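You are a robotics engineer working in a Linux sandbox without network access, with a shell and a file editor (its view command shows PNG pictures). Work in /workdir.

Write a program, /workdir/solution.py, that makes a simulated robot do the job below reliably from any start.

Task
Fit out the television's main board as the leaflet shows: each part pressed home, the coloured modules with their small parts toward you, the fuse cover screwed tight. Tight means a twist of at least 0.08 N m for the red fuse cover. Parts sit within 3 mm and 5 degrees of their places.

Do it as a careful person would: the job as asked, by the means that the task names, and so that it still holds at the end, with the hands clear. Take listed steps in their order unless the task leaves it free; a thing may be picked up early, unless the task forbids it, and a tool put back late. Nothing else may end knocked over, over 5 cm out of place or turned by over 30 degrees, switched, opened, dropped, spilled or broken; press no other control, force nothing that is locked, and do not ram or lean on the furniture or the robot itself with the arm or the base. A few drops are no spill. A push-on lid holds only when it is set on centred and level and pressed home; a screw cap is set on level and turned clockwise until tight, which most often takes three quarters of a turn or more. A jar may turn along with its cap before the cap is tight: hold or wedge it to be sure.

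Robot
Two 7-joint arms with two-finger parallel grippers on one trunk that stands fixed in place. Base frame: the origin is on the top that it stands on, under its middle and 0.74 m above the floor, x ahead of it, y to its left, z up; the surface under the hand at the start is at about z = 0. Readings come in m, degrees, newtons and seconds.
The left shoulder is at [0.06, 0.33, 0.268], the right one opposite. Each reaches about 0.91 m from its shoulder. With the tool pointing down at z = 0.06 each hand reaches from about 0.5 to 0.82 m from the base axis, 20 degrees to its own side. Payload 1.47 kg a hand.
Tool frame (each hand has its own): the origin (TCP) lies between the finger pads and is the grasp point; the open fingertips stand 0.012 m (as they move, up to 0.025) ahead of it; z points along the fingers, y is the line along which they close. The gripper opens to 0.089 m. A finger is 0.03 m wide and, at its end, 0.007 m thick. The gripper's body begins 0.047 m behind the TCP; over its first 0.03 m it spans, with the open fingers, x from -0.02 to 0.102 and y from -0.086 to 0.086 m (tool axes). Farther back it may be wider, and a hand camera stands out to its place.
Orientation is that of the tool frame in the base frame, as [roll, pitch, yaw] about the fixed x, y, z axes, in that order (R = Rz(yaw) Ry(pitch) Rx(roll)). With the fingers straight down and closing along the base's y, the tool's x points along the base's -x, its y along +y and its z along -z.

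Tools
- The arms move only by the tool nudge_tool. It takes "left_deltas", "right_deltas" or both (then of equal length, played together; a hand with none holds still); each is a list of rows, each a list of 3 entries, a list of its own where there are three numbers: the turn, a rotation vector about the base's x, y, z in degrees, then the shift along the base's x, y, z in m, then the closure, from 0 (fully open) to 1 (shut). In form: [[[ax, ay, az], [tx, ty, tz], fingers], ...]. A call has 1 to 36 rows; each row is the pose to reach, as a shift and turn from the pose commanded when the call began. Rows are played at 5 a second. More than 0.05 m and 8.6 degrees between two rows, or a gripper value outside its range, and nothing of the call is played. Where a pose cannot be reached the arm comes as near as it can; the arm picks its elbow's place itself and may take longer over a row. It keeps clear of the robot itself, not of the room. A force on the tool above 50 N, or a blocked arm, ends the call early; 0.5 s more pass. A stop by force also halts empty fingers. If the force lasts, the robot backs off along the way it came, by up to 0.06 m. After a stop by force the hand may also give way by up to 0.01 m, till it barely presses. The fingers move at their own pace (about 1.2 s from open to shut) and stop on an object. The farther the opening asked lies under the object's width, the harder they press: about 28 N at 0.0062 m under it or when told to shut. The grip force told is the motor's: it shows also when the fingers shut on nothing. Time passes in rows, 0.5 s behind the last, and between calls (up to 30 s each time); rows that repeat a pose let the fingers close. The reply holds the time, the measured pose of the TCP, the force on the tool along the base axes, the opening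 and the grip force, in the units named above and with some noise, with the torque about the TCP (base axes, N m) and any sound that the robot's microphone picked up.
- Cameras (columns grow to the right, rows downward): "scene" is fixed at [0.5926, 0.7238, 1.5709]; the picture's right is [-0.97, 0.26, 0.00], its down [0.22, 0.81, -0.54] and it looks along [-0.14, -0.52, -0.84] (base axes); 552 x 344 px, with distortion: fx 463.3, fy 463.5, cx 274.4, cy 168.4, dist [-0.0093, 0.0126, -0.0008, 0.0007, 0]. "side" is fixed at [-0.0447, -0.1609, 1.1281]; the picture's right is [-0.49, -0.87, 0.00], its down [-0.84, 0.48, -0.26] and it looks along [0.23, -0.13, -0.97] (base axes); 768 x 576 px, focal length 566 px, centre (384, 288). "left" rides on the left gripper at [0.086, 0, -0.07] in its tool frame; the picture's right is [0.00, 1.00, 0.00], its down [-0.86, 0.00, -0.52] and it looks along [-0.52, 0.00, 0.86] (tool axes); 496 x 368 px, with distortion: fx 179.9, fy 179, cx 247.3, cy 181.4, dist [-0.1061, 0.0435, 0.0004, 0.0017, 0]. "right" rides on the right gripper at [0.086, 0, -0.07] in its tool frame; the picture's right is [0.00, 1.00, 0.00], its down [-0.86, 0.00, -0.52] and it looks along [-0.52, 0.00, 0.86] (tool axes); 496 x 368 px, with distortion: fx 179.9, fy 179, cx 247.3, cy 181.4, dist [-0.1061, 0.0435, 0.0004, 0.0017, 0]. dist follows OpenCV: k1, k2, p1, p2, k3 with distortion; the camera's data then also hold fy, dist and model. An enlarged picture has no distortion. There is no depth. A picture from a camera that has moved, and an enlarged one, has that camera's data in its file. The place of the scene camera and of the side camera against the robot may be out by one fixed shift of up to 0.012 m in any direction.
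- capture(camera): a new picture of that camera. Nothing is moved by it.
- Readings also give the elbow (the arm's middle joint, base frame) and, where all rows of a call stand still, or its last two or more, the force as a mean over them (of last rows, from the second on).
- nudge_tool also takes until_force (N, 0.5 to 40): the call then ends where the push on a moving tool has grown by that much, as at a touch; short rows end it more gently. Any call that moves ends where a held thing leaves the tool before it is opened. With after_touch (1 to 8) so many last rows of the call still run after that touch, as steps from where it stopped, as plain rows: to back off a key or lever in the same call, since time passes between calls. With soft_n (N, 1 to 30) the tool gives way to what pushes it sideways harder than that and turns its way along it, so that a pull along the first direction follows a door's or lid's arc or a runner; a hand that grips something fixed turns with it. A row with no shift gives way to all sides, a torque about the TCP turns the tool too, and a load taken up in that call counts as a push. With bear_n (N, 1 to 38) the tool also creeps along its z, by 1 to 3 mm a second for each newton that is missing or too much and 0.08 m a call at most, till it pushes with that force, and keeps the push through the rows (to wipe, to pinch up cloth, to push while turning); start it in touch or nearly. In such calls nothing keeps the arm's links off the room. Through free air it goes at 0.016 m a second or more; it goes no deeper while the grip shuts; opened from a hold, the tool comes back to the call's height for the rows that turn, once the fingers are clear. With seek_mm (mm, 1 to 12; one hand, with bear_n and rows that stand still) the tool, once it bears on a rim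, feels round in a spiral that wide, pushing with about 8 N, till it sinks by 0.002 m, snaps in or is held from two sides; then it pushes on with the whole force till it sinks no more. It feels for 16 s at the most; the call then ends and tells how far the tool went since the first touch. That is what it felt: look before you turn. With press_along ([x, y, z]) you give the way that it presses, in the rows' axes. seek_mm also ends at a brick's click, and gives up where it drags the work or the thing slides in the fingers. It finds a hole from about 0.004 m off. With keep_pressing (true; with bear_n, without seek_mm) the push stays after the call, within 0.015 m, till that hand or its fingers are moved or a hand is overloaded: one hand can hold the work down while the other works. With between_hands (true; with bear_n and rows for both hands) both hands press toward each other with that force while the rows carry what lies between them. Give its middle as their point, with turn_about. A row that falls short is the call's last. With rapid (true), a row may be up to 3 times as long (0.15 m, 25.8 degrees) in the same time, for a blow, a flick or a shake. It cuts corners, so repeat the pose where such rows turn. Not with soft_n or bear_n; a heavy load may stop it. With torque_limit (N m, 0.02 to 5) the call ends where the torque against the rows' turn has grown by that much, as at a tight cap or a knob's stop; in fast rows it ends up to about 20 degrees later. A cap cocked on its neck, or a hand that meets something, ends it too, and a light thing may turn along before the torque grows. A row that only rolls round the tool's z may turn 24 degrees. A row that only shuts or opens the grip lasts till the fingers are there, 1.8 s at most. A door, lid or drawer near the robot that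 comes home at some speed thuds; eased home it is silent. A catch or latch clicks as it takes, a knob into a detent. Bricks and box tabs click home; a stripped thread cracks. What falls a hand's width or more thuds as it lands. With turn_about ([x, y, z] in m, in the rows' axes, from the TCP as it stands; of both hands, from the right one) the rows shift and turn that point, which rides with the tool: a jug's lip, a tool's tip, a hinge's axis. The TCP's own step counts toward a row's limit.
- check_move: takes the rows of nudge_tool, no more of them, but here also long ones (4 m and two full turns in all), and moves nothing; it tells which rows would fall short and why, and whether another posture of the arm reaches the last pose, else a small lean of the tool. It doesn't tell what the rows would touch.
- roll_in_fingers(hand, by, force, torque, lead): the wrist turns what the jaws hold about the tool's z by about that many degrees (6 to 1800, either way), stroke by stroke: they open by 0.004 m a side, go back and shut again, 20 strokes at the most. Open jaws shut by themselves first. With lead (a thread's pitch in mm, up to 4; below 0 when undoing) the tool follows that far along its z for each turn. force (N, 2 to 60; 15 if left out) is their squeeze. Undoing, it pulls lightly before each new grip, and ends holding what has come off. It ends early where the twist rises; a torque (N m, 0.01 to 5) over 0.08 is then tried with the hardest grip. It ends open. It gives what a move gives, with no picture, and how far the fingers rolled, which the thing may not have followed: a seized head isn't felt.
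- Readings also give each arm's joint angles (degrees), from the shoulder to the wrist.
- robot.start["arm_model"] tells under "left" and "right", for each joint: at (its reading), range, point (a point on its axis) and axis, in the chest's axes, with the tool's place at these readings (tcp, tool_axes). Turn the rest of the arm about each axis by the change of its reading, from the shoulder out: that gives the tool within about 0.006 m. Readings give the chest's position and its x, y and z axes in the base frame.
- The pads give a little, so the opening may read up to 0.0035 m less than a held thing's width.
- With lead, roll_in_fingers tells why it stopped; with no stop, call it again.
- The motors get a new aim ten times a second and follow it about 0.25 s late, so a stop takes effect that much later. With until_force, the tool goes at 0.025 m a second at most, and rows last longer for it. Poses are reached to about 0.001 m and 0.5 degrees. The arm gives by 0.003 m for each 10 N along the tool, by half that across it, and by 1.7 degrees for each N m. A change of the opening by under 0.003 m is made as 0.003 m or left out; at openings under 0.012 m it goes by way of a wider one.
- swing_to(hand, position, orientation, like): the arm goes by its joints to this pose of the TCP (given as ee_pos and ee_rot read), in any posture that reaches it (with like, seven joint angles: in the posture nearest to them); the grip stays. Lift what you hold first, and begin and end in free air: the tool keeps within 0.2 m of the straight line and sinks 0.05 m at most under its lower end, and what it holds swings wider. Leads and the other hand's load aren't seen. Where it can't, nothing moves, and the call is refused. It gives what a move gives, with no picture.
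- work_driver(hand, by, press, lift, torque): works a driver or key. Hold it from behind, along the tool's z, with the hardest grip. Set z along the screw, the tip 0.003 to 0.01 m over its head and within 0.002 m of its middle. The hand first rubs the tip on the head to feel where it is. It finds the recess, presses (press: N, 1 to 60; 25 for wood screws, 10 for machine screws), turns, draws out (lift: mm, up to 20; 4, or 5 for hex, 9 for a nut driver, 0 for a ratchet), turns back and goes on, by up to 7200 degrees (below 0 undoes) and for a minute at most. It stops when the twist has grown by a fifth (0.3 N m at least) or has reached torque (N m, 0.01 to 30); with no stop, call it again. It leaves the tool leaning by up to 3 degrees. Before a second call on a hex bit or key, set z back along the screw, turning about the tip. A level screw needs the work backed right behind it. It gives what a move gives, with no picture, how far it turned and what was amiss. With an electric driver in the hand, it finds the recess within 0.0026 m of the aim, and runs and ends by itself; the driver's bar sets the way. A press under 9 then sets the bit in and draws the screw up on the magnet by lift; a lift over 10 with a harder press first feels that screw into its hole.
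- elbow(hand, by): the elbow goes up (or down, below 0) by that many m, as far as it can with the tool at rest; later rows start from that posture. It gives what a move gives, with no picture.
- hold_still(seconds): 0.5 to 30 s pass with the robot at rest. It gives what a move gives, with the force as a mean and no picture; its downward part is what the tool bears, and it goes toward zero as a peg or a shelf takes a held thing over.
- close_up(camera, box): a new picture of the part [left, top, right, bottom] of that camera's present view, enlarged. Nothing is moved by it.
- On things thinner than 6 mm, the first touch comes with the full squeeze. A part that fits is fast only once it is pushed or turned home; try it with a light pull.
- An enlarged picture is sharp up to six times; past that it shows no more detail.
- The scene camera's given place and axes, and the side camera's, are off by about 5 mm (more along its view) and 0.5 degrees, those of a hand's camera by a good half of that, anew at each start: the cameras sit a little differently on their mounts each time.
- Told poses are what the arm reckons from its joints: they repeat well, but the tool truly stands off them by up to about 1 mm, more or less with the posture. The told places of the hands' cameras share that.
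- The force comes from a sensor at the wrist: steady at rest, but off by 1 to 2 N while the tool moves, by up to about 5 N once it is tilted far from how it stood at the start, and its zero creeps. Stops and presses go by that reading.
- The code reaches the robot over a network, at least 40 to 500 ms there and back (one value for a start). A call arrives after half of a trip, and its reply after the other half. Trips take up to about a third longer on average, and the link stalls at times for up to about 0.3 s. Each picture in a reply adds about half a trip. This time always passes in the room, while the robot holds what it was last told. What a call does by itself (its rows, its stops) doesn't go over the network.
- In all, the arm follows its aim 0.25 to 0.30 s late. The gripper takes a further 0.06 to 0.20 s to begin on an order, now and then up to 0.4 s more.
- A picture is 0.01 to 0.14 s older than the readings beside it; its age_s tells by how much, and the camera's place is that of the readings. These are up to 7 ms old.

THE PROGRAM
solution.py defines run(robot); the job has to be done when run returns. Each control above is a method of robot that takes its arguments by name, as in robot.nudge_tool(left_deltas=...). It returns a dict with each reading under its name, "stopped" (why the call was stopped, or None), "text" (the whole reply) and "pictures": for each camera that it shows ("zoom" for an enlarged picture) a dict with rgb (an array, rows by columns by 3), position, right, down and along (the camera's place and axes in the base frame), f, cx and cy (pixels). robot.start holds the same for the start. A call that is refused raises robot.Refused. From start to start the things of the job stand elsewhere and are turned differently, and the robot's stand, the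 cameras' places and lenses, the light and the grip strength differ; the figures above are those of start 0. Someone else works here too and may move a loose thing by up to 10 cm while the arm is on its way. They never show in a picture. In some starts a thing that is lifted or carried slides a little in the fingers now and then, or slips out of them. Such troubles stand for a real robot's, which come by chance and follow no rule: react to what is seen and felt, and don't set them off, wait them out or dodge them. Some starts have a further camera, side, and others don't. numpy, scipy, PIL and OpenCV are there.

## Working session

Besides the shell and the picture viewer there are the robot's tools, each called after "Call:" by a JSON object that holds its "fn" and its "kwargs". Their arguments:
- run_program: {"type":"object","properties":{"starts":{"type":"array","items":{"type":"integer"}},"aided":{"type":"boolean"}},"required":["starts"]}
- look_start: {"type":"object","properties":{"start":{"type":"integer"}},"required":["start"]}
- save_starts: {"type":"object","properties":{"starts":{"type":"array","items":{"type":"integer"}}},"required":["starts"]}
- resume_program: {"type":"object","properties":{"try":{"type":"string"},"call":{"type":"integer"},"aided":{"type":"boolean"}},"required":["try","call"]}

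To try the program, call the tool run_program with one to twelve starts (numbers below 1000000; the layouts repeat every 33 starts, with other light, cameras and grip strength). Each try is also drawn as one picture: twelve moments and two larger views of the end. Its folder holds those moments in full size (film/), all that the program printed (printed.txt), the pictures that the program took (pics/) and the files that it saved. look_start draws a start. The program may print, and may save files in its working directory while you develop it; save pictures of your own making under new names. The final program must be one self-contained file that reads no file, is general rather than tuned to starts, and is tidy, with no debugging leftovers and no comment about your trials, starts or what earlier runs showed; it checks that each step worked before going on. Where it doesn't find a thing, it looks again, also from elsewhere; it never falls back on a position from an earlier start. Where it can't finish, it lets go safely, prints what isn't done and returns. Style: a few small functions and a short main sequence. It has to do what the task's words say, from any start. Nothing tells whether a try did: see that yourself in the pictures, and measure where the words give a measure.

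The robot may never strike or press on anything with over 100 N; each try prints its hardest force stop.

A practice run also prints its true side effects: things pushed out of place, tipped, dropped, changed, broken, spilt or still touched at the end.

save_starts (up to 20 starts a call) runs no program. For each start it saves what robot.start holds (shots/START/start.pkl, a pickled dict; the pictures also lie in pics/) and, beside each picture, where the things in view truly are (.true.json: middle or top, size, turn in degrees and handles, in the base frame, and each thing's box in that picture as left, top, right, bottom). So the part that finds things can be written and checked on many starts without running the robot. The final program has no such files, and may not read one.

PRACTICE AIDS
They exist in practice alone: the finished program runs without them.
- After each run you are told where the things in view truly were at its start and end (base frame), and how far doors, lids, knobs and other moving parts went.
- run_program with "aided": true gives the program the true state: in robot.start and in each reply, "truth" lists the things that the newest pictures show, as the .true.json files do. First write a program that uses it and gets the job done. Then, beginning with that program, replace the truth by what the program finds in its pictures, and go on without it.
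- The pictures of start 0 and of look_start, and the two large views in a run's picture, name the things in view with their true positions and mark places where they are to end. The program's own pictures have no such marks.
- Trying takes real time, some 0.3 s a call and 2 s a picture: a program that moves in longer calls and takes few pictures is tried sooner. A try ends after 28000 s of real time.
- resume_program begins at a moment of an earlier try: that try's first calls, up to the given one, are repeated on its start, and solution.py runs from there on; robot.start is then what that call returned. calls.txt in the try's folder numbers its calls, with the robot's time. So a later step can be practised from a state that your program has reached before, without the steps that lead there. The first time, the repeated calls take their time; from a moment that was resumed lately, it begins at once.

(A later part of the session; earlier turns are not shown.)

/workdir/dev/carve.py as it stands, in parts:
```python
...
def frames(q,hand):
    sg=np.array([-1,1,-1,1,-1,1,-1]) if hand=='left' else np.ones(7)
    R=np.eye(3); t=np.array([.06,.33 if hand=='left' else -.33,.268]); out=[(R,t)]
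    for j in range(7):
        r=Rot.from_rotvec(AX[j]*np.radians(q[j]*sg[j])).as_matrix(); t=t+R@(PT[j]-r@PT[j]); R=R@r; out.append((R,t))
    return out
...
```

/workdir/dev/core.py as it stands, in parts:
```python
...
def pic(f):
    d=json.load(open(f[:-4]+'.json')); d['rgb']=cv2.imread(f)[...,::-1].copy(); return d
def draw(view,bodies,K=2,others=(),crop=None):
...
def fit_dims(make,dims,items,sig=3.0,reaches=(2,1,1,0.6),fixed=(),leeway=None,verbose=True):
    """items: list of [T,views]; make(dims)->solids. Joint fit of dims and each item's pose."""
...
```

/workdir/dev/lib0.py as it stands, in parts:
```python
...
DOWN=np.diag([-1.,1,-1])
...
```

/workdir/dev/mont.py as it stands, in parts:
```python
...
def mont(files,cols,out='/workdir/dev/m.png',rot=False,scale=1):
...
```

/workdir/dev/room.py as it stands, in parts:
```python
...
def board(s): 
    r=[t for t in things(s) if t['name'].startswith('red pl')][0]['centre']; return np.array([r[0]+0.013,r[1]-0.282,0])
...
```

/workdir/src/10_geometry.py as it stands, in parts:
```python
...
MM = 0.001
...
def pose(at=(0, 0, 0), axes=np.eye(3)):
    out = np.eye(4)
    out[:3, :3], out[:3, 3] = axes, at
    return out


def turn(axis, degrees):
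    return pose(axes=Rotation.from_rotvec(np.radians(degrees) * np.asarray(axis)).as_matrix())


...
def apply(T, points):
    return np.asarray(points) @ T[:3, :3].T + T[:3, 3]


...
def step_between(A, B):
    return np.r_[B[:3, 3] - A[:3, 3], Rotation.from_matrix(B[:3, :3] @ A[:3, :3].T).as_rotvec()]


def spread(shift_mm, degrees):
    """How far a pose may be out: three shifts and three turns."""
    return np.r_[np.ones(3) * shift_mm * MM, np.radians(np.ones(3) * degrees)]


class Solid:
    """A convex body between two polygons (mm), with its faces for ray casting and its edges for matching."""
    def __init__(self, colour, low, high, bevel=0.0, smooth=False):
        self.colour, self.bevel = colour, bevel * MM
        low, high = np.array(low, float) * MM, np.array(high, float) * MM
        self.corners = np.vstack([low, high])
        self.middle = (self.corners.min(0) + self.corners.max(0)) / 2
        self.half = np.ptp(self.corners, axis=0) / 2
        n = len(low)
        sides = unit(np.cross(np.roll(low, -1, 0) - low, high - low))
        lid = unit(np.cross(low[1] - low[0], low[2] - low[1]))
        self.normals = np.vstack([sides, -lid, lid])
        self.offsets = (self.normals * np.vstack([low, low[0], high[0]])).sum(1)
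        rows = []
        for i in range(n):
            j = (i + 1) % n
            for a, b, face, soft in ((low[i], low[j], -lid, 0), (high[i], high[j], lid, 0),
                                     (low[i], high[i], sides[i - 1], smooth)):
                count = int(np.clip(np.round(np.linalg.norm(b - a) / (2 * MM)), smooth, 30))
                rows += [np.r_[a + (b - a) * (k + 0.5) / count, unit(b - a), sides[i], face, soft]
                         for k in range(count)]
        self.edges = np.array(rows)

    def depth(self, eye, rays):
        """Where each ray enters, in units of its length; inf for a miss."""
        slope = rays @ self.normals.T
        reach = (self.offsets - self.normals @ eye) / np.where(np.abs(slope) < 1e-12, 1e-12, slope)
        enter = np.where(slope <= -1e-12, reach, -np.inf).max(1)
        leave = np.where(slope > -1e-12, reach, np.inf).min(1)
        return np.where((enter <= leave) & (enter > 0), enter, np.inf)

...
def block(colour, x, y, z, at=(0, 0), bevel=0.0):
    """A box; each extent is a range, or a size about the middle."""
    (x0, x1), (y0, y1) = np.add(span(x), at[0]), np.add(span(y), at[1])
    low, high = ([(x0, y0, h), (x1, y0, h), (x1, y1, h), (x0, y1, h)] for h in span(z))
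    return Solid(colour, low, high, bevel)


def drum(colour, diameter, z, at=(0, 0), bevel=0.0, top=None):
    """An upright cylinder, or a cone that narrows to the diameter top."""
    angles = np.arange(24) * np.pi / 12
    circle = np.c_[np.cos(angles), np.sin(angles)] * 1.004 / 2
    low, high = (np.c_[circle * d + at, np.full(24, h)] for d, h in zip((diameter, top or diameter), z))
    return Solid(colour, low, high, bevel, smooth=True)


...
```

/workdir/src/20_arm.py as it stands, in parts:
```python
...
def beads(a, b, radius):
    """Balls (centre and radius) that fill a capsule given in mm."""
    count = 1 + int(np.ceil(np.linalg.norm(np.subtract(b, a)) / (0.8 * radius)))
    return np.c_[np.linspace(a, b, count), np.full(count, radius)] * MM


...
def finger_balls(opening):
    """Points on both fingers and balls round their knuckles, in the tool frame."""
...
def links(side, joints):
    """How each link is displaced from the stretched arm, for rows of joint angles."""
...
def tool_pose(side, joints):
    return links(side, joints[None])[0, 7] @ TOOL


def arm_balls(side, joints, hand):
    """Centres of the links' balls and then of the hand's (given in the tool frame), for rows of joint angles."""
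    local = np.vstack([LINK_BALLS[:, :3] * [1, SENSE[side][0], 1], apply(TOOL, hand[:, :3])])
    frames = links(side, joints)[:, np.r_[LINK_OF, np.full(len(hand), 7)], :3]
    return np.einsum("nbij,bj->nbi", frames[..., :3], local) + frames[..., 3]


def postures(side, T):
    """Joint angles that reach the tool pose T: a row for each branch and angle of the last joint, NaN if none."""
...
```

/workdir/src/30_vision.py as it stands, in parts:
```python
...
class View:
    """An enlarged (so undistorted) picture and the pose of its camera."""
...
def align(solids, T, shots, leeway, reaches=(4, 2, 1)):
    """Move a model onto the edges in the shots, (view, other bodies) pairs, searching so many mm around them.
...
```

```bash
cd /workdir && sed -n 1,60p dev/ba.py | cut -c1-200 | head -40; cat > dev/fit_parts.py <<'E'
from core import *
def mountpose(r,t): return pose(np.array(t)*MM,Rotation.from_rotvec(r,degrees=True).as_matrix())
MR=mountpose((0.29,-0.13,-0.21),(-4.2,1.4,-1.5))
def V(run,ids,m): return [View(pic(glob.glob(f'runs/{run}*/pics/{i:03d}_zoom.png')[0]),m) for i in ids]
def lying(c,heading,h,t): return pose([c[0],c[1],t/2*MM])@turn(Z,heading)@turn(Y,90)@pose([0,0,-h/2*MM])
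def fly(d): return [block(0,d['fx'],d['fy'],(0,d['fh']),bevel=0.8),drum(0,d['D'],(d['fh'],d['h1']),bevel=d['b']),drum(0,d['tD'],(d['h1'],60),bevel=1.5),
   block(0,d['cx'],(d['ci'],d['cy']/2),(d['c0'],d['c1']),bevel=1.2),block(0,d['cx'],(-d['cy']/2,-d['ci']),(d['c0'],d['c1']),bevel=1.2)]
def cap(d): return [drum(0,d['D'],(0,d['h']),bevel=1.0)]
def sink(d): return [block(0,d['cx'],d['cy'],(0,d['h']))]+[block(0,d['fx'],d['t'],(0,d['h']),at=(0,s*d[k])) for s in (1,-1) for k in ('y1','y2','y3')]+[block(0,d['wx'],2*d['y3'],(0,d['h']))]
def relay(d): return [block(0,d['fx'],d['fy'],(0,d['fh']),bevel=0.8),block(0,d['bx'],d['by'],(d['fh'],d['bh']),bevel=.5),block(0,d['x'],d['y'],(d['bh'],d['h']),bevel=1.2)]
def power(d): return [block(0,d['fx'],d['fy'],(0,d['fh']),bevel=0.8),block(0,d['px'],d['py'],(d['fh'],d['c0'])),block(0,d['x'],d['y'],(d['c0'],d['h'])),
   block(0,d['px2'],d['py2'],(d['a0'],d['a1'])),block(0,d['px2'],d['py2'],(d['b0'],d['b1'])),block(0,d['kx'],d['ky'],(d['a1'],d['b0']),bevel=3)]
def cover(d): return [drum(0,d['D'],(0,d['h']))]
def fuse(d): return [drum(0,d['D'],(d['hh'],d['h'])),drum(0,d['HD'],(6,d['hh']))]
J={'fly':(fly,dict(fx=18,fy=24,fh=7,D=31,h1=50,tD=11,cx=12,ci=13,cy=46,c0=11,c1=45,b=2),[((.528,-.655),(20,24,28))],60,31),
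'cap':(cap,dict(D=24.4,h=42),[((.464,-.471),(32,36,39))],42,24.4),
'sink':(sink,dict(cx=10,cy=16,h=34,fx=18,t=1.2,y1=9,y2=12.2,y3=15.4,wx=3),[((.456,-.244),(44,47)),((.452,-.372),(53,56))],34,18),
'relay':(relay,dict(fx=12,fy=16,fh=7,bx=18,by=22,bh=11,x=17.5,y=21.5,h=35),[((.556,-.543),(62,65))],35,18),
'power':(power,dict(fx=22,fy=28,fh=7,px=36,py=30,c0=9,x=18,y=44,h=45,px2=36,py2=30,a0=13.5,a1=15,b0=36,b1=37.5,kx=34,ky=28),[((.116,-.67),(70,73,76))],45,36),
'cover':(cover,dict(D=22,h=25),[((.62,-.54),(82,86))],0,0),'fuse':(fuse,dict(D=6,h=38,HD=14,hh=20),[((.237,-.675),(90,94,97))],0,0)}
if __name__=='__main__':
  ims=[]
  for k,(mk,d,its,h,t) in J.items():
    items=[]
    for c,ids in its:
        vs=V('006',ids,MR); best=None
        if k in('cover','sink'):
            # triangulate the picture's blob roughly by trying offsets
            offs=[(a,b) for a in np.arange(-.024,.025,.006) for b in np.arange(-.024,.025,.006)] if (k=='cover' or ids[0]==53) else [(0,0)]
        else: offs=[(0,0)]
        for o in offs:
          for hd in (range(0,360,10 if len(offs)==1 else 1000) if h else [0]):
            if k=='sink' and len(offs)>1: hd=70
            T=lying(np.add(c,o),hd,h,t) if h else pose([*np.add(c,o),0])
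            T,sc=align(mk(d),T,[(v,()) for v in vs],spread([4,4,.3],[.1,.1,10 if h else .01]),(4,2,1))
            if best is None or sc>best[0]: best=(sc,T,hd)
        print(k,best[0],best[2],apply(best[1],[0,0,h/2*MM])); items.append([best[1],vs])
    d=fit_dims(mk,d,items,sig=2,leeway=spread([3,3,.5 if h else .01],[.3,.3,5 if h else .01]))
    ims+=[cv2.resize(draw(v,[(mk(d),it[0])]),None,fx=.6,fy=.6,interpolation=cv2.INTER_AREA)[:,80:-80] for it in items for v in it[1]]
  mont(ims,5,scale=0.9)
E
time python3 dev/fit_parts.py
```

```text
import json,glob,cv2,numpy as np,pickle,sys
from scipy.spatial.transform import Rotation as Rot
from scipy.optimize import least_squares
from scipy.sparse import lil_matrix
np.set_printoptions(precision=4,suppress=True,linewidth=200)
def load(f):
    d=json.load(open(f[:-4]+'.json')); d['rgb']=cv2.imread(f)[...,::-1].copy()
    R=np.column_stack([d['right'],d['down'],d['along']]); u,_,v=np.linalg.svd(R); d['R']=u@v; d['p']=np.array(d['position']); d['file']=f
    return d
def rays(d,uv): return np.column_stack([(uv[:,0]-d['cx'])/d['f'],(uv[:,1]-d['cy'])/d.get('fy',d['f']),np.ones(len(uv))])
if __name__=='__main__':
    F=sorted(glob.glob('runs/007_start0/pics/*zoom.png'))[:36]
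    V=[load(f) for f in F]; sift=cv2.SIFT_create(contrastThreshold=0.02)
    print({k:v for k,v in V[0].items() if k!='rgb'})
    Z=0.03;S=4000
    for d in V:
        K=np.array([[d['f'],0,d['cx']],[0,d['f'],d['cy']],[0,0,1]])
        A=np.array([[0,-1/S,0.42],[-1/S,0,-0.1],[0,0,Z]])-np.outer(d['p'],[0,0,1])
        H=K@d['R'].T@A; g=cv2.warpPerspective(cv2.cvtColor(d['rgb'],cv2.COLOR_RGB2GRAY),H,(1600,960),flags=cv2.WARP_INVERSE_MAP|cv2.INTER_CUBIC)
        m=cv2.erode((g>0).astype(np.uint8),np.ones((15,15))); k,de=sift.detectAndCompute(g,m)
        xy=np.array([a.pt for a in k]); h=np.column_stack([xy,np.ones(len(xy))])@H.T; d['uv']=h[:,:2]/h[:,2:]; d['xy']=xy; d['de']=de
    M=[]
    for i in range(36):
        for j in range(i+1,36):
            if i//6==j//6: continue
            ms=[a for a,b in cv2.BFMatcher().knnMatch(V[i]['de'],V[j]['de'],k=2) if a.distance<.75*b.distance and np.linalg.norm(V[i]['xy'][a.queryIdx]-V[j]['xy'][a.trainIdx])<80]
            if len(ms)<25: continue
            a=np.array([m.queryIdx for m in ms]);b=np.array([m.trainIdx for m in ms])
            H,inl=cv2.findHomography(V[i]['xy'][a],V[j]['xy'][b],cv2.RANSAC,1.0); inl=inl.ravel()>0
            if inl.sum()>20: k=np.flatnonzero(inl)[::max(1,inl.sum()//30)]; M.append((i,j,V[i]['uv'][a[k]],V[j]['uv'][b[k]]))
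    print(len(M),sum(len(m[2]) for m in M))
    def cam(x,i,per):
        d=V[i//6*6]; R=d['R']@Rot.from_rotvec(x[:3]).as_matrix(); p=d['p']+d['R']@x[3:6]
        if per: e=x[8+i//6*6:14+i//6*6]; R=Rot.from_rotvec(e[:3]).as_matrix()@R; p=p+e[3:]
        return R,p
    def hit(x,i,uv,per):
        R,p=C[i//6]; r=rays(V[i],uv+per*0); r[:,:2]*=1+x[7]*per; r=r@R.T; return p[:2]+r[:,:2]*((x[6]-p[2])/r[:,2:])
    C=[]
    for per in (0,1):
        def res(x):
fly 0.4141731194015205 190 [ 0.5293 -0.6548  0.0148]
support 0.52 fx=16.97? fy=22.55 fh=6.57 D=31.58 h1=51.04 tD=11.99 cx=9.89? ci=13.00? cy=46.34 c0=9.95 c1=46.04 b=2.18?
cap 0.5476503771747637 50 [ 0.465  -0.47    0.0132]
support 0.48 D=24.56 h=41.91
sink 0.6361409685265375 130 [ 0.4572 -0.2431  0.0092]
sink 0.6937207301661467 70 [ 0.4566 -0.3617  0.0096]
support 0.54 cx=8.92 cy=18.29 h=34.63 fx=20.21 t=-0.02 y1=9.06 y2=12.20 y3=15.36 wx=6.62?
relay 0.5806084451919423 100 [ 0.5585 -0.5429  0.0095]
support 0.62 fx=12.63? fy=13.40 fh=7.22 bx=18.16? by=21.80 bh=11.52 x=17.61? y=21.95 h=34.98
power 0.4490079129580527 250 [ 0.117  -0.6705  0.0184]
support 0.55 fx=19.63? fy=26.45 fh=6.11 px=37.13? py=31.04 c0=7.10 x=16.04 y=43.81 h=43.71 px2=32.19? py2=31.61 a0=12.60 a1=14.69 b0=36.46 b1=36.84 kx=34.76? ky=28.64
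cover 0.4377801686053399 0 [ 0.6156 -0.541   0.    ]
support 0.43 D=23.42 h=25.00?
fuse 0.45612972591570283 0 [ 0.2386 -0.6753 -0.0003]
support 0.46 D=6.17 h=37.93 HD=16.12 hh=18.47
real	0m18.549s
user	0m18.701s
sys	0m0.060s
```

View /workdir/dev/m.png

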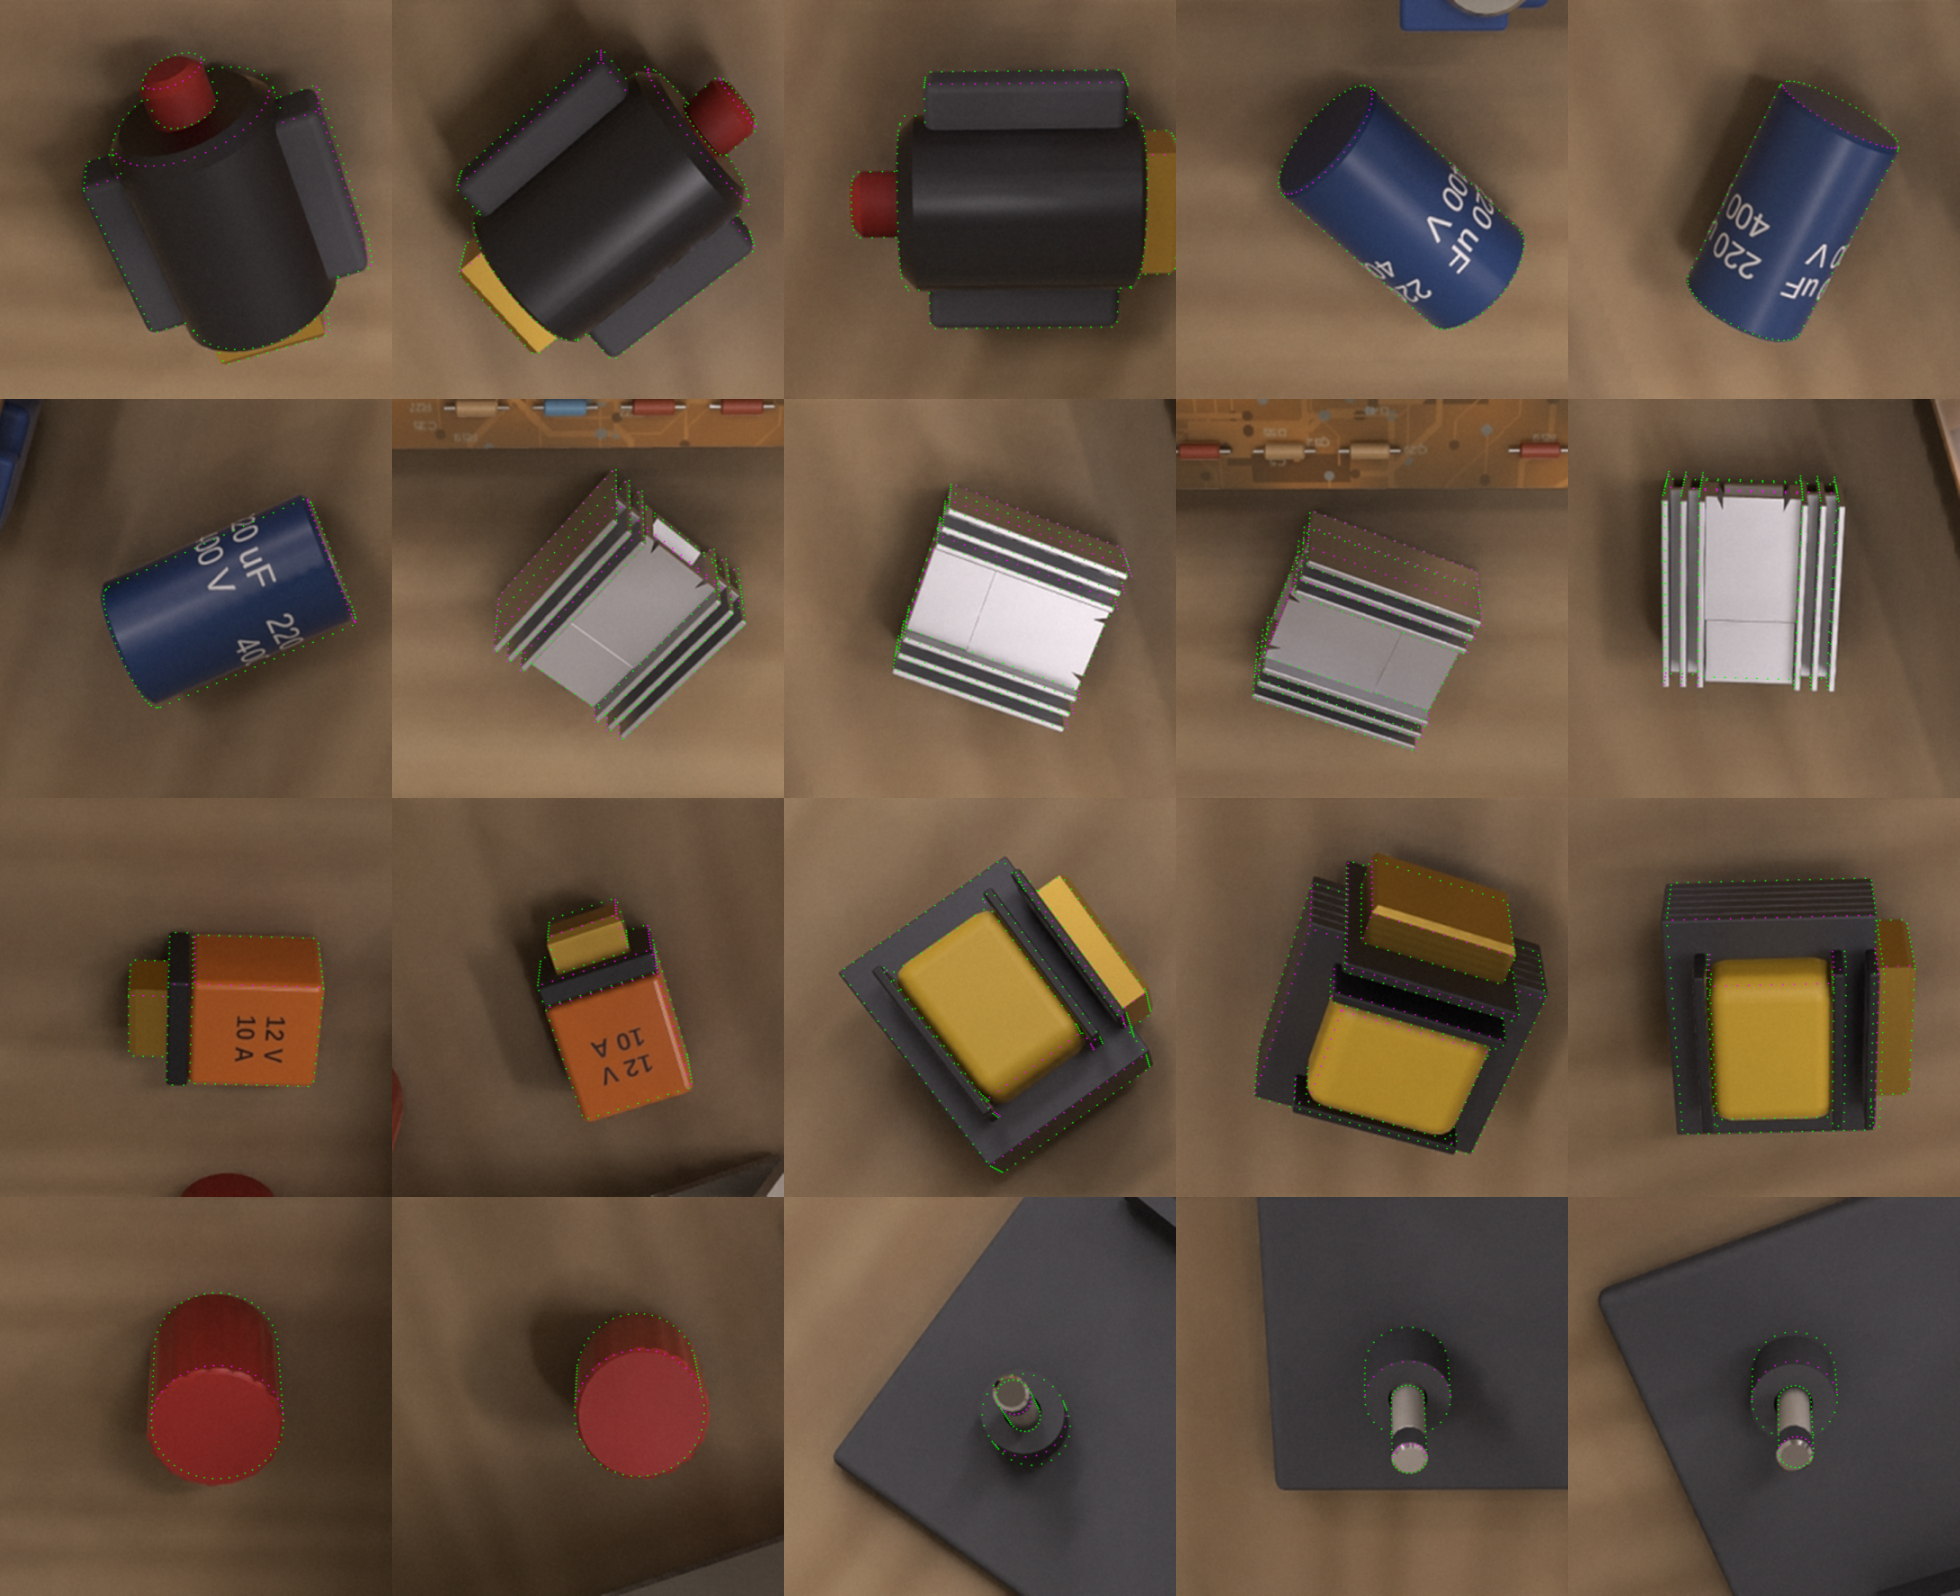

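```bash
cd /workdir && cat > src/15_models.py <<'E'
# ---------------------------------------------------------------- the parts and the bench, in mm
# A part's frame lies in the middle of its foot: x across its thickness, y along its width, z up.

WOOD, SLATE, CIRCUIT, PAPER, BLACK, METAL, WHITE, RED, ORANGE, COPPER, YELLOW, GREEN, BLUE, UNKNOWN = range(14)


@dataclass(eq=False)
class Kind:
    name: str
    solids: list
    socket: list
    seat: float = 29.0          # height of its foot once home
    mouth: float = 37.0         # height of its foot where it meets the socket
    round: bool = False

    def __post_init__(self):
        self.height = np.vstack([s.corners for s in self.solids])[:, 2].max()
        self.middle = Z * self.height / 2
        self.half = np.abs(np.vstack([s.corners for s in self.solids]) - self.middle).max(0)


def collar(colour, x, y, wall=2.4, top=37):
    """A socket's frame; the hollow is drawn as a thin lid."""
    return [block(colour, x, y, (29, top)), block(UNKNOWN, x - 2 * wall, y - 2 * wall, (top, top + 0.02))]


def ring(colour, outer, inner, top):
    return [drum(colour, outer, (29, top)), drum(UNKNOWN, inner, (top, top + 0.02))]


def module(name, colour):
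    return Kind(f"{name} module", [block(colour, 12, 46, (38, 49), bevel=1.2), block(colour, 1.6, 40, (9, 38)),
                                   block(colour, 5, 38, (0, 9), bevel=0.8)], collar(colour, 11.3, 43.8))


MODULES = {name: module(name, colour) for name, colour in
           dict(blue=BLUE, yellow=YELLOW, red=RED, white=WHITE, green=GREEN).items()}
FLYBACK = Kind("flyback transformer",
               [drum(BLACK, 31.4, (6.5, 51), bevel=2), drum(RED, 12, (51, 60), bevel=1.5),
                block(YELLOW, 17, 23, (0, 6.5), bevel=0.8),
                *(block(BLACK, 10, 10, (10, 46), at=(0, y), bevel=1.2) for y in (-18, 18))],
               collar(BLACK, 23.6, 29.6))
SINK = Kind("heat sink", [block(METAL, 9, 18, (0, 34)), block(METAL, 3, 31, (0, 34)),
                          *(block(METAL, 18, 1.2, (0, 34), at=(0, y)) for y in (-15.4, -12.2, -9, 9, 12.2, 15.4))],
            [block(BLACK, 4.3, 10, (29, 48))], mouth=48)
CAN = Kind("shield can", [block(COPPER, 25, 55, (0, 55), bevel=0.3)], collar(METAL, 30, 60, wall=1.2, top=35), mouth=35)
CAPACITOR = Kind("capacitor", [drum(BLUE, 24.5, (0, 41.8), bevel=1), drum(METAL, 19, (41.8, 42))],
                 ring(BLACK, 31.9, 25.4, 39), mouth=39, round=True)
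TUNER = Kind("tuner", [block(METAL, 18, 54, (7, 47), bevel=0.5), block(YELLOW, 7.5, 45.5, (0, 7), bevel=0.8)],
             collar(BLACK, 13.6, 51.7))
RELAY = Kind("relay", [block(ORANGE, 17.6, 21.6, (11.5, 35), bevel=1.2), block(BLACK, 18, 22, (7, 11.5), bevel=0.5),
                       block(YELLOW, 11.5, 14.5, (0, 7), bevel=0.8)], collar(BLACK, 17.7, 21.4))
FUSE = Kind("fuse", [drum(METAL, 6.1, (0, 32), bevel=0.5)], ring(BLACK, 13.9, 6.7, 48), mouth=48, round=True)
COVER = Kind("fuse cover", [drum(RED, 23.5, (0, 25))], [], seat=38, mouth=48, round=True)
POWER = Kind("power transformer",
             [block(BLACK, 16, 44, (8, 45)), block(YELLOW, 35, 28.6, (14.7, 36), bevel=3),
              block(YELLOW, 20.5, 26.5, (0, 6.5), bevel=0.8),
              *(block(BLACK, 36, 31, z) for z in ((6.5, 8), (13, 14.7), (36, 37.7)))], collar(BLACK, 27.7, 33.7))

# The leaflet's steps, with each socket's place from the middle of the board.
STEPS = [(MODULES["blue"], (72.6, -8.8)), (MODULES["yellow"], (72.6, 58.4)), (MODULES["red"], (72.6, 125.5)),
         (FLYBACK, (72.7, -127.9)), (SINK, (72.6, -69.7)), (SINK, (5.6, -21.9)),
         (MODULES["white"], (5.5, 45.1)), (MODULES["green"], (5.4, 122.2)), (CAN, (5.5, 45.1)), (CAN, (5.4, 122.2)),
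         (CAPACITOR, (5.6, -78.0)), (CAPACITOR, (5.6, -131.4)), (TUNER, (-65.6, 120.1)),
         (RELAY, (-65.5, 54.9)), (RELAY, (-65.5, 7.9)), (FUSE, (-65.5, -45.2)), (COVER, (-65.5, -45.2)),
         (POWER, (-65.4, -118.3))]
NESTS = {MODULES["red"]: (-13, 282), MODULES["green"]: (47, 282), MODULES["white"]: (-13, 368),
         MODULES["blue"]: (47, 368), MODULES["yellow"]: (-73, 368), TUNER: (-73, 282), FUSE: (-73, -385)}
TRAY_TOP = 6 * MM

BOARD = [block(CIRCUIT, 204, 330, (27, 29)), *(block(BLUE, 214, 19, (0, 32), at=(0, y)) for y in (-169.5, 169.5)),
         *(drum(METAL, 16, (32, 35), at=(x, y), bevel=0.6) for x in (-98, 98) for y in (-169, 169)),
         *(solid.shifted((*at, 0)) for kind, at in STEPS for solid in kind.socket)]
TRAYS = [block(SLATE, (-100, 75), (235, 417), (0, 6)), block(SLATE, (-100, 37), (-415, -235), (0, 6))]
TABLE = [block(WOOD, (-415, 435), (-575, 1500), (-40, 0))]
SURROUNDS = [block(UNKNOWN, (430, 600), (-700, 1500), (0, 1500)), block(UNKNOWN, (-900, 600), (-700, -570), (0, 1500)),
             block(UNKNOWN, (-135, 180), (495, 1200), (0, 35)), block(UNKNOWN, (140, 435), (650, 1300), (0, 300))]
LEAFLET = [block(PAPER, (0, 160), 424, (0, 302))]       # with its stand, in a frame that leans as it does
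LEAFLET_LEAN = turn(Y, 25)
E
python3 - <<'E'
import re
s=open('/workdir/src/10_geometry.py').read()
s=s.replace('''        self.colour, self.bevel = colour, bevel * MM
''','''        self.colour, self.bevel, self.smooth = colour, bevel * MM, smooth
''')
s=s.replace('''    def depth(self, eye, rays):''','''    def shifted(self, by):
        return Solid(self.colour, *np.split(self.corners / MM + by, 2), self.bevel / MM, self.smooth)

    def depth(self, eye, rays):''')
open('/workdir/src/10_geometry.py','w').write(s)
E
cat > src/25_clearance.py <<'E'
# ---------------------------------------------------------------- keeping clear

FAR, SAFE, LINK_MARGIN = 40 * MM, 12 * MM, 8 * MM
LEVER = np.radians([0.65, 0.65, 0.5, 0.55, 0.3, 0.28, 0.12])        # about how far a degree moves the hand
PARKED = np.array([0.0, -30, 0, 75, 0, 100, 0])
STAND = [drum(UNKNOWN, 100, (0, 78)), block(UNKNOWN, (-105, 78), 66, (72, 135)),
         block(UNKNOWN, (-260, 20), 220, (780, 1300)),
         *(solid for y in (-330, 330) for solid in (drum(UNKNOWN, 128, (0, 12), at=(60, y)),
                                                    block(UNKNOWN, (-40, 60), 60, (0, 55), at=(0, y))))]
MAST = beads((-12, 0, 140), (-190, 0, 800), 32)


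class Obstacles:
    """Boxes round the solids of (solids, pose) bodies, and balls."""

    def __init__(self, bodies, balls):
        boxes = [(T @ pose(solid.middle), solid.half, 0.0) for solids, T in bodies for solid in solids]
        boxes += [(pose(ball[:3]), np.zeros(3), ball[3]) for ball in balls]
        frames, self.half, self.radius = (np.array(column) for column in zip(*boxes))
        self.middle, self.axes = frames[:, :3, 3], frames[:, :3, :3]
        extent = (np.abs(self.axes) @ self.half[..., None])[..., 0] + self.radius[:, None] + FAR
        self.low, self.high = self.middle - extent, self.middle + extent

    def gaps(self, centres, radii):
        """The least clearance of each row of balls, FAR at most."""
        low, high = (centres - radii[:, None]).min(1), (centres + radii[:, None]).max(1)
        row, box = np.nonzero(((low[:, None] < self.high) & (high[:, None] > self.low)).all(2))
        out = np.abs((centres[row] - self.middle[box, None]) @ self.axes[box]) - self.half[box, None]
        distance = np.linalg.norm(np.maximum(out, 0), axis=2) + np.minimum(out.max(2), 0)
        gaps = np.full(len(centres), FAR)
        np.minimum.at(gaps, row, (distance - radii).min(1) - self.radius[box])
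        return gaps

    def hand_gaps(self, poses, hand):
        poses = np.asarray(poses)
        return self.gaps(hand[:, :3] @ poses[:, :3, :3].transpose(0, 2, 1) + poses[:, None, :3, 3], hand[:, 3])

    def link_gaps(self, side, joints, hand):
        """Clearance of the links from these obstacles, and of the links and the hand from one another."""
        hand = hand[(hand[:, 3] > 0) | (np.arange(len(hand)) % 9 == 0)]
        centres = arm_balls(side, joints, hand)
        radii, link = np.r_[LINK_BALLS[:, 3], hand[:, 3]], np.r_[LINK_OF, np.full(len(hand), 7)]
        a, b = np.nonzero((link - link[:, None] >= 3) | ((link == 7) & (link[:, None] == 5)))
        own = (np.linalg.norm(centres[:, a] - centres[:, b], axis=2) - radii[a] - radii[b]).min(1)
        limbs = (link >= 2) & (link < 7)
        return np.minimum(own, self.gaps(centres[:, limbs], radii[limbs] + LINK_MARGIN))

    def arm_gaps(self, side, joints, hand):
        return np.minimum(self.link_gaps(side, joints, hand), self.hand_gaps(links(side, joints)[:, 7] @ TOOL, hand))


def hand_balls(opening, load=np.empty((0, 3))):
    """The gripper and the points of what it holds, in the tool frame."""
    return np.vstack([BODY_BALLS, finger_balls(opening), np.c_[load, np.zeros(len(load))]])


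def stride(a, b):
    return np.linalg.norm((b - a) * LEVER, axis=-1)


def find_way(side, start, goal, hand, obstacles, rng):
    """Postures to pass through from start to goal with straight moves of the joints, or None."""
    def gaps(joints):
        return obstacles.arm_gaps(side, joints, hand)

    def free(a, b):
        line = np.linspace(a, b, 3 + int(stride(a, b) / (12 * MM)))
        need = np.minimum(SAFE, np.minimum(*(gap - 2 * MM + 0.1 * stride(end, line) for end, gap in ends)))
        return all((gaps(line[part]) >= need[part]).all() for part in np.s_[::4, :])

    ends = list(zip((start, goal), gaps(np.array([start, goal]))))
    if free(start, goal):
        return [goal]
    for scatter in (20, 35, 55):
        share = rng.choice([0, 0.25, 0.5, 0.75, 1], (160, 1))
        raised = rng.random((160, 1)) * scatter / 55
        nodes = (start + share * (goal - start)) * (1 - raised) + raised * PARKED
        nodes = np.clip(nodes + rng.normal(size=nodes.shape) * scatter * 0.6, LOWEST + 8, HIGHEST - 8)
        nodes = np.vstack([start, goal, nodes[gaps(nodes) > 2 * SAFE][:60]])
        length, checked = stride(nodes[:, None], nodes) + 0.1, set()
        for _ in range(80):
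            before = dijkstra(length, indices=1, return_predecessors=True)[1]
            way = [0]
            while way[-1] > 1 or len(way) == 1:
                way.append(before[way[-1]])
            if way[-1] < 0:
                break
            for a, b in zip(way, way[1:]):
                if (a, b) not in checked and not free(nodes[a], nodes[b]):
                    length[a, b] = length[b, a] = 0
                    break
                checked.add((a, b))
            else:
                return list(nodes[way[1:]])
    return None


def reachable(side, poses, hand, obstacles, near):
    """The best posture for moving straight through the tool poses: (cost, joints at the first), or None."""
    rows = np.array([postures(side, T) for T in poses])
    rows = rows[:, stride(rows[:-1], rows[1:]).max(0, initial=0) + 0 * rows[0, :, 0] < 0.3]
    if not rows.size:
        return None
    gap = np.min([obstacles.link_gaps(side, joints, hand) for joints in rows], 0)
    slack = np.minimum(rows - LOWEST, HIGHEST - rows).min((0, 2))
    elbows = apply_all(links(side, rows[-1])[:, 3], ELBOW)[:, 2]
    cost = (0.5 * stride(near, rows[0]) + 15 * np.maximum(0.025 - gap, 0) + 0.02 * np.maximum(20 - slack, 0)
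            + 2 * (0.56 - elbows) + 0.01 * np.maximum(45 - rows[:, :, 3].min(0), 0))
    cost[gap < 4 * MM] = np.inf
    best = cost.argmin()
    return (cost[best], rows[0, best]) if cost[best] < np.inf else None
E
sed -i 's/apply_all(links(side, rows\[-1\])\[:, 3\], ELBOW)\[:, 2\]/links(side, rows[-1])[:, 3, 2] @ np.r_[ELBOW, 1]/' src/25_clearance.py
cat > src/00_head.py <<'E'
"""Fit out the television's main board in the leaflet's order."""
import itertools
from dataclasses import dataclass, field

import cv2
import numpy as np
from scipy.optimize import least_squares
from scipy.sparse.csgraph import dijkstra
from scipy.spatial.transform import Rotation
E
cat > dev/t5.py <<'E'
from core import *
print(tool_pose('right',PARKED))
B=pose([.31,-.29,0]); L=B@pose([.14,0,0])@LEAFLET_LEAN
def obst(side):
    o='left' if side=='right' else 'right'
    balls=np.c_[arm_balls(o,PARKED[None],BODY_BALLS)[0],np.r_[LINK_BALLS[:,3],BODY_BALLS[:,3]]]
    return Obstacles([(TABLE+SURROUNDS,B),(LEAFLET,L),(STAND,np.eye(4)),([block(0,3000,3000,(0,90))],np.eye(4))],np.vstack([MAST,balls]))
O=obst('right'); h=hand_balls(WIDEST); print(O.arm_gaps('right',PARKED[None],h))
rng=np.random.default_rng(0); q=PARKED
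for i in range(25):
    T=pose([rng.uniform(0,.6),rng.uniform(-.8,.1),.135])@turn(Z,rng.uniform(0,360))@DOWN@turn(Y,rng.choice([0,0,30,-60]))
    if O.hand_gaps([T],h)[0]<SAFE: continue
    t=time.time(); r=reachable('right',[T,pose([0,0,-.08])@T],h,O,q); t1=time.time()
    if r is None: print(T[:3,3],'none'); continue
    w=find_way('right',q,r[1],h,O,rng); print(T[:3,3],round(r[0],2),r[1].round(),w and len(w),'%.0f %.0f ms'%((t1-t)*1e3,(time.time()-t1)*1e3)); q=r[1]
E
python3 dev/t5.py
```

```text
[[ 0.8192  0.      0.5736  0.3502]
 [ 0.     -1.      0.     -0.33  ]
 [ 0.5736  0.     -0.8192  0.6863]
 [ 0.      0.      0.      1.    ]]
[0.04]
[ 0.3822 -0.5572  0.135 ] 0.85 [   6.   29.  -54.  108. -152.  -57.  -76.] 2 14 79 ms
[0.4628 0.0983 0.135 ] 0.77 [  25.   30.   26.   95.  -15.   58. -152.] 3 7 602 ms
[ 0.4666 -0.5094  0.135 ] 0.51 [-20.   2.  -3. 131.   0.  47. 128.] 3 9 238 ms
[ 0.4148 -0.5345  0.135 ] 0.46 [ -39.   15.    1.  113.   15.   78. -156.] 2 10 38 ms
[ 0.2084 -0.2034  0.135 ] 0.97 [ -12.  -55.   64.  155. -154.  -48. -124.] 2 9 92 ms
[ 0.2465 -0.1025  0.135 ] 0.72 [-26. -28.  82. 137.  12.  75. 140.] 2 18 111 ms
[ 0.339 -0.317  0.135] 0.45 [-38. -40.  42. 160.  31.  56. -88.] 2 11 42 ms
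[ 0.2461 -0.3927  0.135 ] 0.83 [ 55. -35. -53. 153. 146. -55.  76.] 1 8 20 ms
[ 0.1197 -0.4178  0.135 ] none
[ 0.4455 -0.3815  0.135 ] 0.64 [ 119.  -42. -102.  113.  133.  -65.   36.] 1 12 11 ms
[ 0.186  -0.0558  0.135 ] 0.65 [108. -34. -44. 157. -29.  53. -76.] 3 18 247 ms
[ 0.4544 -0.6324  0.135 ] 0.5 [  81.  -27. -113.  117.  -30.   56. -140.] 2 10 156 ms
[ 0.4824 -0.697   0.135 ] 0.49 [  99.  -31. -133.  102.  -26.   58.  144.] 1 9 9 ms
```

```bash
cd /workdir && cat > src/40_motion.py <<'E'
# ---------------------------------------------------------------- moving an arm

class Setback(Exception):
    """A step didn't go as planned."""


class Arm:
    def __init__(self, robot, side):
        self.robot, self.side = robot, side
        self.mount = np.eye(4)      # the camera's true pose from its told one
        self.closure = 0.0
        self.read(robot.start)

    def read(self, reply):
        def reading(name):
            return np.array(reply[f"{self.side}_{name}"], float)
        self.tcp = pose(reading("ee_pos"), Rotation.from_euler("xyz", reading("ee_rot"), degrees=True).as_matrix())
        self.joints = reading("joint angles") * SENSE[self.side]
        self.force, self.torque, self.opening = reading("contact_force"), reading("torque"), float(reading("opening"))
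        self.stopped = reply.get("stopped")
        self.heard = " ".join(line for line in reply.get("text", "").split("\n") if line.startswith("heard"))
        return reply

    def call(self, control, **arguments):
        try:
            return self.read(getattr(self.robot, control)(**arguments))
        except self.robot.Refused as refusal:
            raise Setback(f"{control} was refused: {refusal}") from None

    def play(self, steps, **options):
        rows = [[np.degrees(step[3:]).tolist(), step[:3].tolist(), self.closure] for step in steps]
        self.call("nudge_tool", **{f"{self.side}_deltas": rows}, **options)

    def slide(self, goal, pace=25 * MM, settle=1, **options):
        """Go straight to the goal, so far a row."""
        step = step_between(self.tcp, goal)
        count = max(1, int(np.ceil(max(np.linalg.norm(step[:3]) / pace, np.degrees(np.linalg.norm(step[3:])) / 6))))
        count = min(count, 36 - settle)
        self.play([step * min(1, row / count) for row in range(1, count + settle + 1)], **options)

    def set_opening(self, opening):
        self.closure = float(np.clip(1 - opening / WIDEST, 0, 1))
        self.play([np.zeros(6)])

    def swing(self, joints, goal=None):
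        """One straight move of the joints; it fails if the tool doesn't arrive."""
        goal = tool_pose(self.side, joints) if goal is None else goal
        self.call("swing_to", hand=self.side, position=goal[:3, 3].tolist(), like=(joints * SENSE[self.side]).tolist(),
                  orientation=Rotation.from_matrix(goal[:3, :3]).as_euler("xyz", degrees=True).tolist())
        if self.stopped or np.linalg.norm(self.tcp[:3, 3] - goal[:3, 3]) > 10 * MM:
            raise Setback(f"the {self.side} arm didn't arrive: {self.stopped}")

    def hops(self, goal):
        """Split a straight move of the joints till the tool keeps close to a straight line in each piece."""
        for count in range(1, 8):
            line = np.linspace(self.joints, goal, 8 * count + 1)
            path = (links(self.side, line)[:, 7] @ TOOL)[:, :3, 3]
            chords = np.concatenate([np.linspace(a, b, 9)[:-1] for a, b in zip(path[::8], path[8::8])])
            if np.linalg.norm(path[:-1] - chords, axis=1).max() < 0.1 and (chords - path[:-1])[:, 2].max() < 0.035:
                break
        return line[8::8]

    def snapshot(self, box):
        box = np.clip(np.round(box), 0, [496, 368, 496, 368]).astype(int).tolist()
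        return View(self.call("close_up", camera=self.side, box=box)["pictures"]["zoom"], self.mount)
E
cat > dev/build.py <<'E'
import sys,glob
extra=sys.argv[1:]
files=sorted(glob.glob('/workdir/src/[0-8]*.py'))+(extra or glob.glob('/workdir/src/9*.py'))
parts=[open(f).read().rstrip()+'\n' for f in files]
open('/workdir/solution.py','w').write('\n\n'.join(parts))
E
cat > dev/s7.py <<'E'
import time
def run(robot):
    np.set_printoptions(precision=1,suppress=True,linewidth=200)
    out=open('log.txt','w')
    def P(*a): print(*a,file=out,flush=True)
    P('wall',time.time())
    import os; P(os.getcwd(),os.path.exists('/workdir/dev/core.py'))
    A={s:Arm(robot,s) for s in SHOULDER}; rng=np.random.default_rng(0)
    red=[t for t in robot.start['truth'] if t['name'].startswith('red pl')][0]['centre']; B=pose([red[0]+.013,red[1]-.282,0])
    def obst(side,room=True):
        o='left' if side=='right' else 'right'
        balls=np.c_[arm_balls(o,A[o].joints[None],BODY_BALLS)[0],np.r_[LINK_BALLS[:,3],BODY_BALLS[:,3]]]
        return Obstacles([(TABLE+SURROUNDS,B),(LEAFLET,B@pose([.2,0,0])@LEAFLET_LEAN),(STAND,np.eye(4)),([block(0,3000,3000,(0,90))],np.eye(4))],np.vstack([MAST,balls]))
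    h=hand_balls(WIDEST)
    def travel(a,q):
        for w in find_way(a.side,a.joints,q,h,obst(a.side),rng):
            for hop in a.hops(w):
                t=a.t if hasattr(a,'t') else 0; q0=a.joints
                try: a.swing(hop)
                except Setback as e: P('SETBACK',e,q0,hop); return False
                P('  hop',hop-q0,'err',a.joints-hop)
        return True
    for a in A.values(): travel(a,PARKED)
    a=A['right']; n=0
    while n<7:
        T=pose([rng.uniform(0,.6),rng.uniform(-.8,.1),.2])@turn(Z,rng.uniform(0,360))@DOWN@turn(Y,rng.choice([0,0,30,-60]))
        O=obst('right'); T2=pose([0,0,-.07])@T
        if O.hand_gaps([T,T2],h).min()<SAFE: continue
        r=reachable('right',[T,T2],h,O,a.joints)
        if r is None: continue
        n+=1
        if not travel(a,r[1]): continue
        q0=a.joints; P('at',q0,step_between(T,a.tcp)*1000); a.slide(T2); Q=postures('right',T2); Q=Q[np.nanargmin(stride(Q,q0))]
        P(' down',a.joints-q0,'expected',Q-q0,step_between(T2,a.tcp)*1000); a.slide(T); P(' up',a.joints-q0,step_between(T,a.tcp)*1000)
    travel(a,PARKED); a=A['left']
    def tr(name): return [(t['centre'],t['yaw'],t['tilt']) for t in a.call('hold_still',seconds=0.5).get('truth',[]) if name in t['name']]
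    Q=turn(Z,-90)@DOWN
    for mode,name in enumerate(('blue','yellow','red')):
        k=MODULES[name]; src=B@pose([*np.array(NESTS[k])*MM,0.069])@Q; dst=B@pose([*np.array(STEPS[mode][1])*MM,0.091])@Q
        up=pose([0,0,.08]); travel(a,reachable('left',[up@src,src],h,obst('left'),a.joints)[1])
        t=a.call('hold_still',seconds=.5)['t']; a.set_opening(.03); P('opening',a.opening); a.slide(src); a.set_opening(0); P('shut',a.opening,a.call('hold_still',seconds=.5)['t']-t); a.slide(up@src)
        travel(a,reachable('left',[up@dst,dst],h,obst('left'),a.joints)[1]); a.slide(pose([0,0,.01])@dst); f0=a.force
        def show(tag): P(name,tag,step_between(dst,a.tcp)*[1e3,1e3,1e3,57,57,57],a.force-f0,a.torque*100,a.heard,a.stopped,tr(name))
        show('start')
        if mode==0: a.play([np.zeros(6)]*10,bear_n=30,soft_n=2); show('bearsoft')
        if mode==1: a.slide(pose([0,0,-.04])@dst,pace=3*MM,until_force=36,soft_n=2); show('untilsoft')
        if mode==2:
            a.play([np.zeros(6)]*10,bear_n=30,soft_n=2); show('bearsoft'); a.slide(pose([0,0,-.008])@a.tcp,pace=2*MM,until_force=2); show('resync')
        a.set_opening(.022); show('open')
        if mode==0:
            T=pose([0,0,.002])@a.tcp
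            try: a.swing(a.joints,T); show('swing2')
            except Setback as e: P(e)
        a.slide(pose([0,0,.05])@a.tcp); show('up50')
    P('wall',time.time())
E
python3 dev/build.py dev/s7.py
```

```text
(no output)
```

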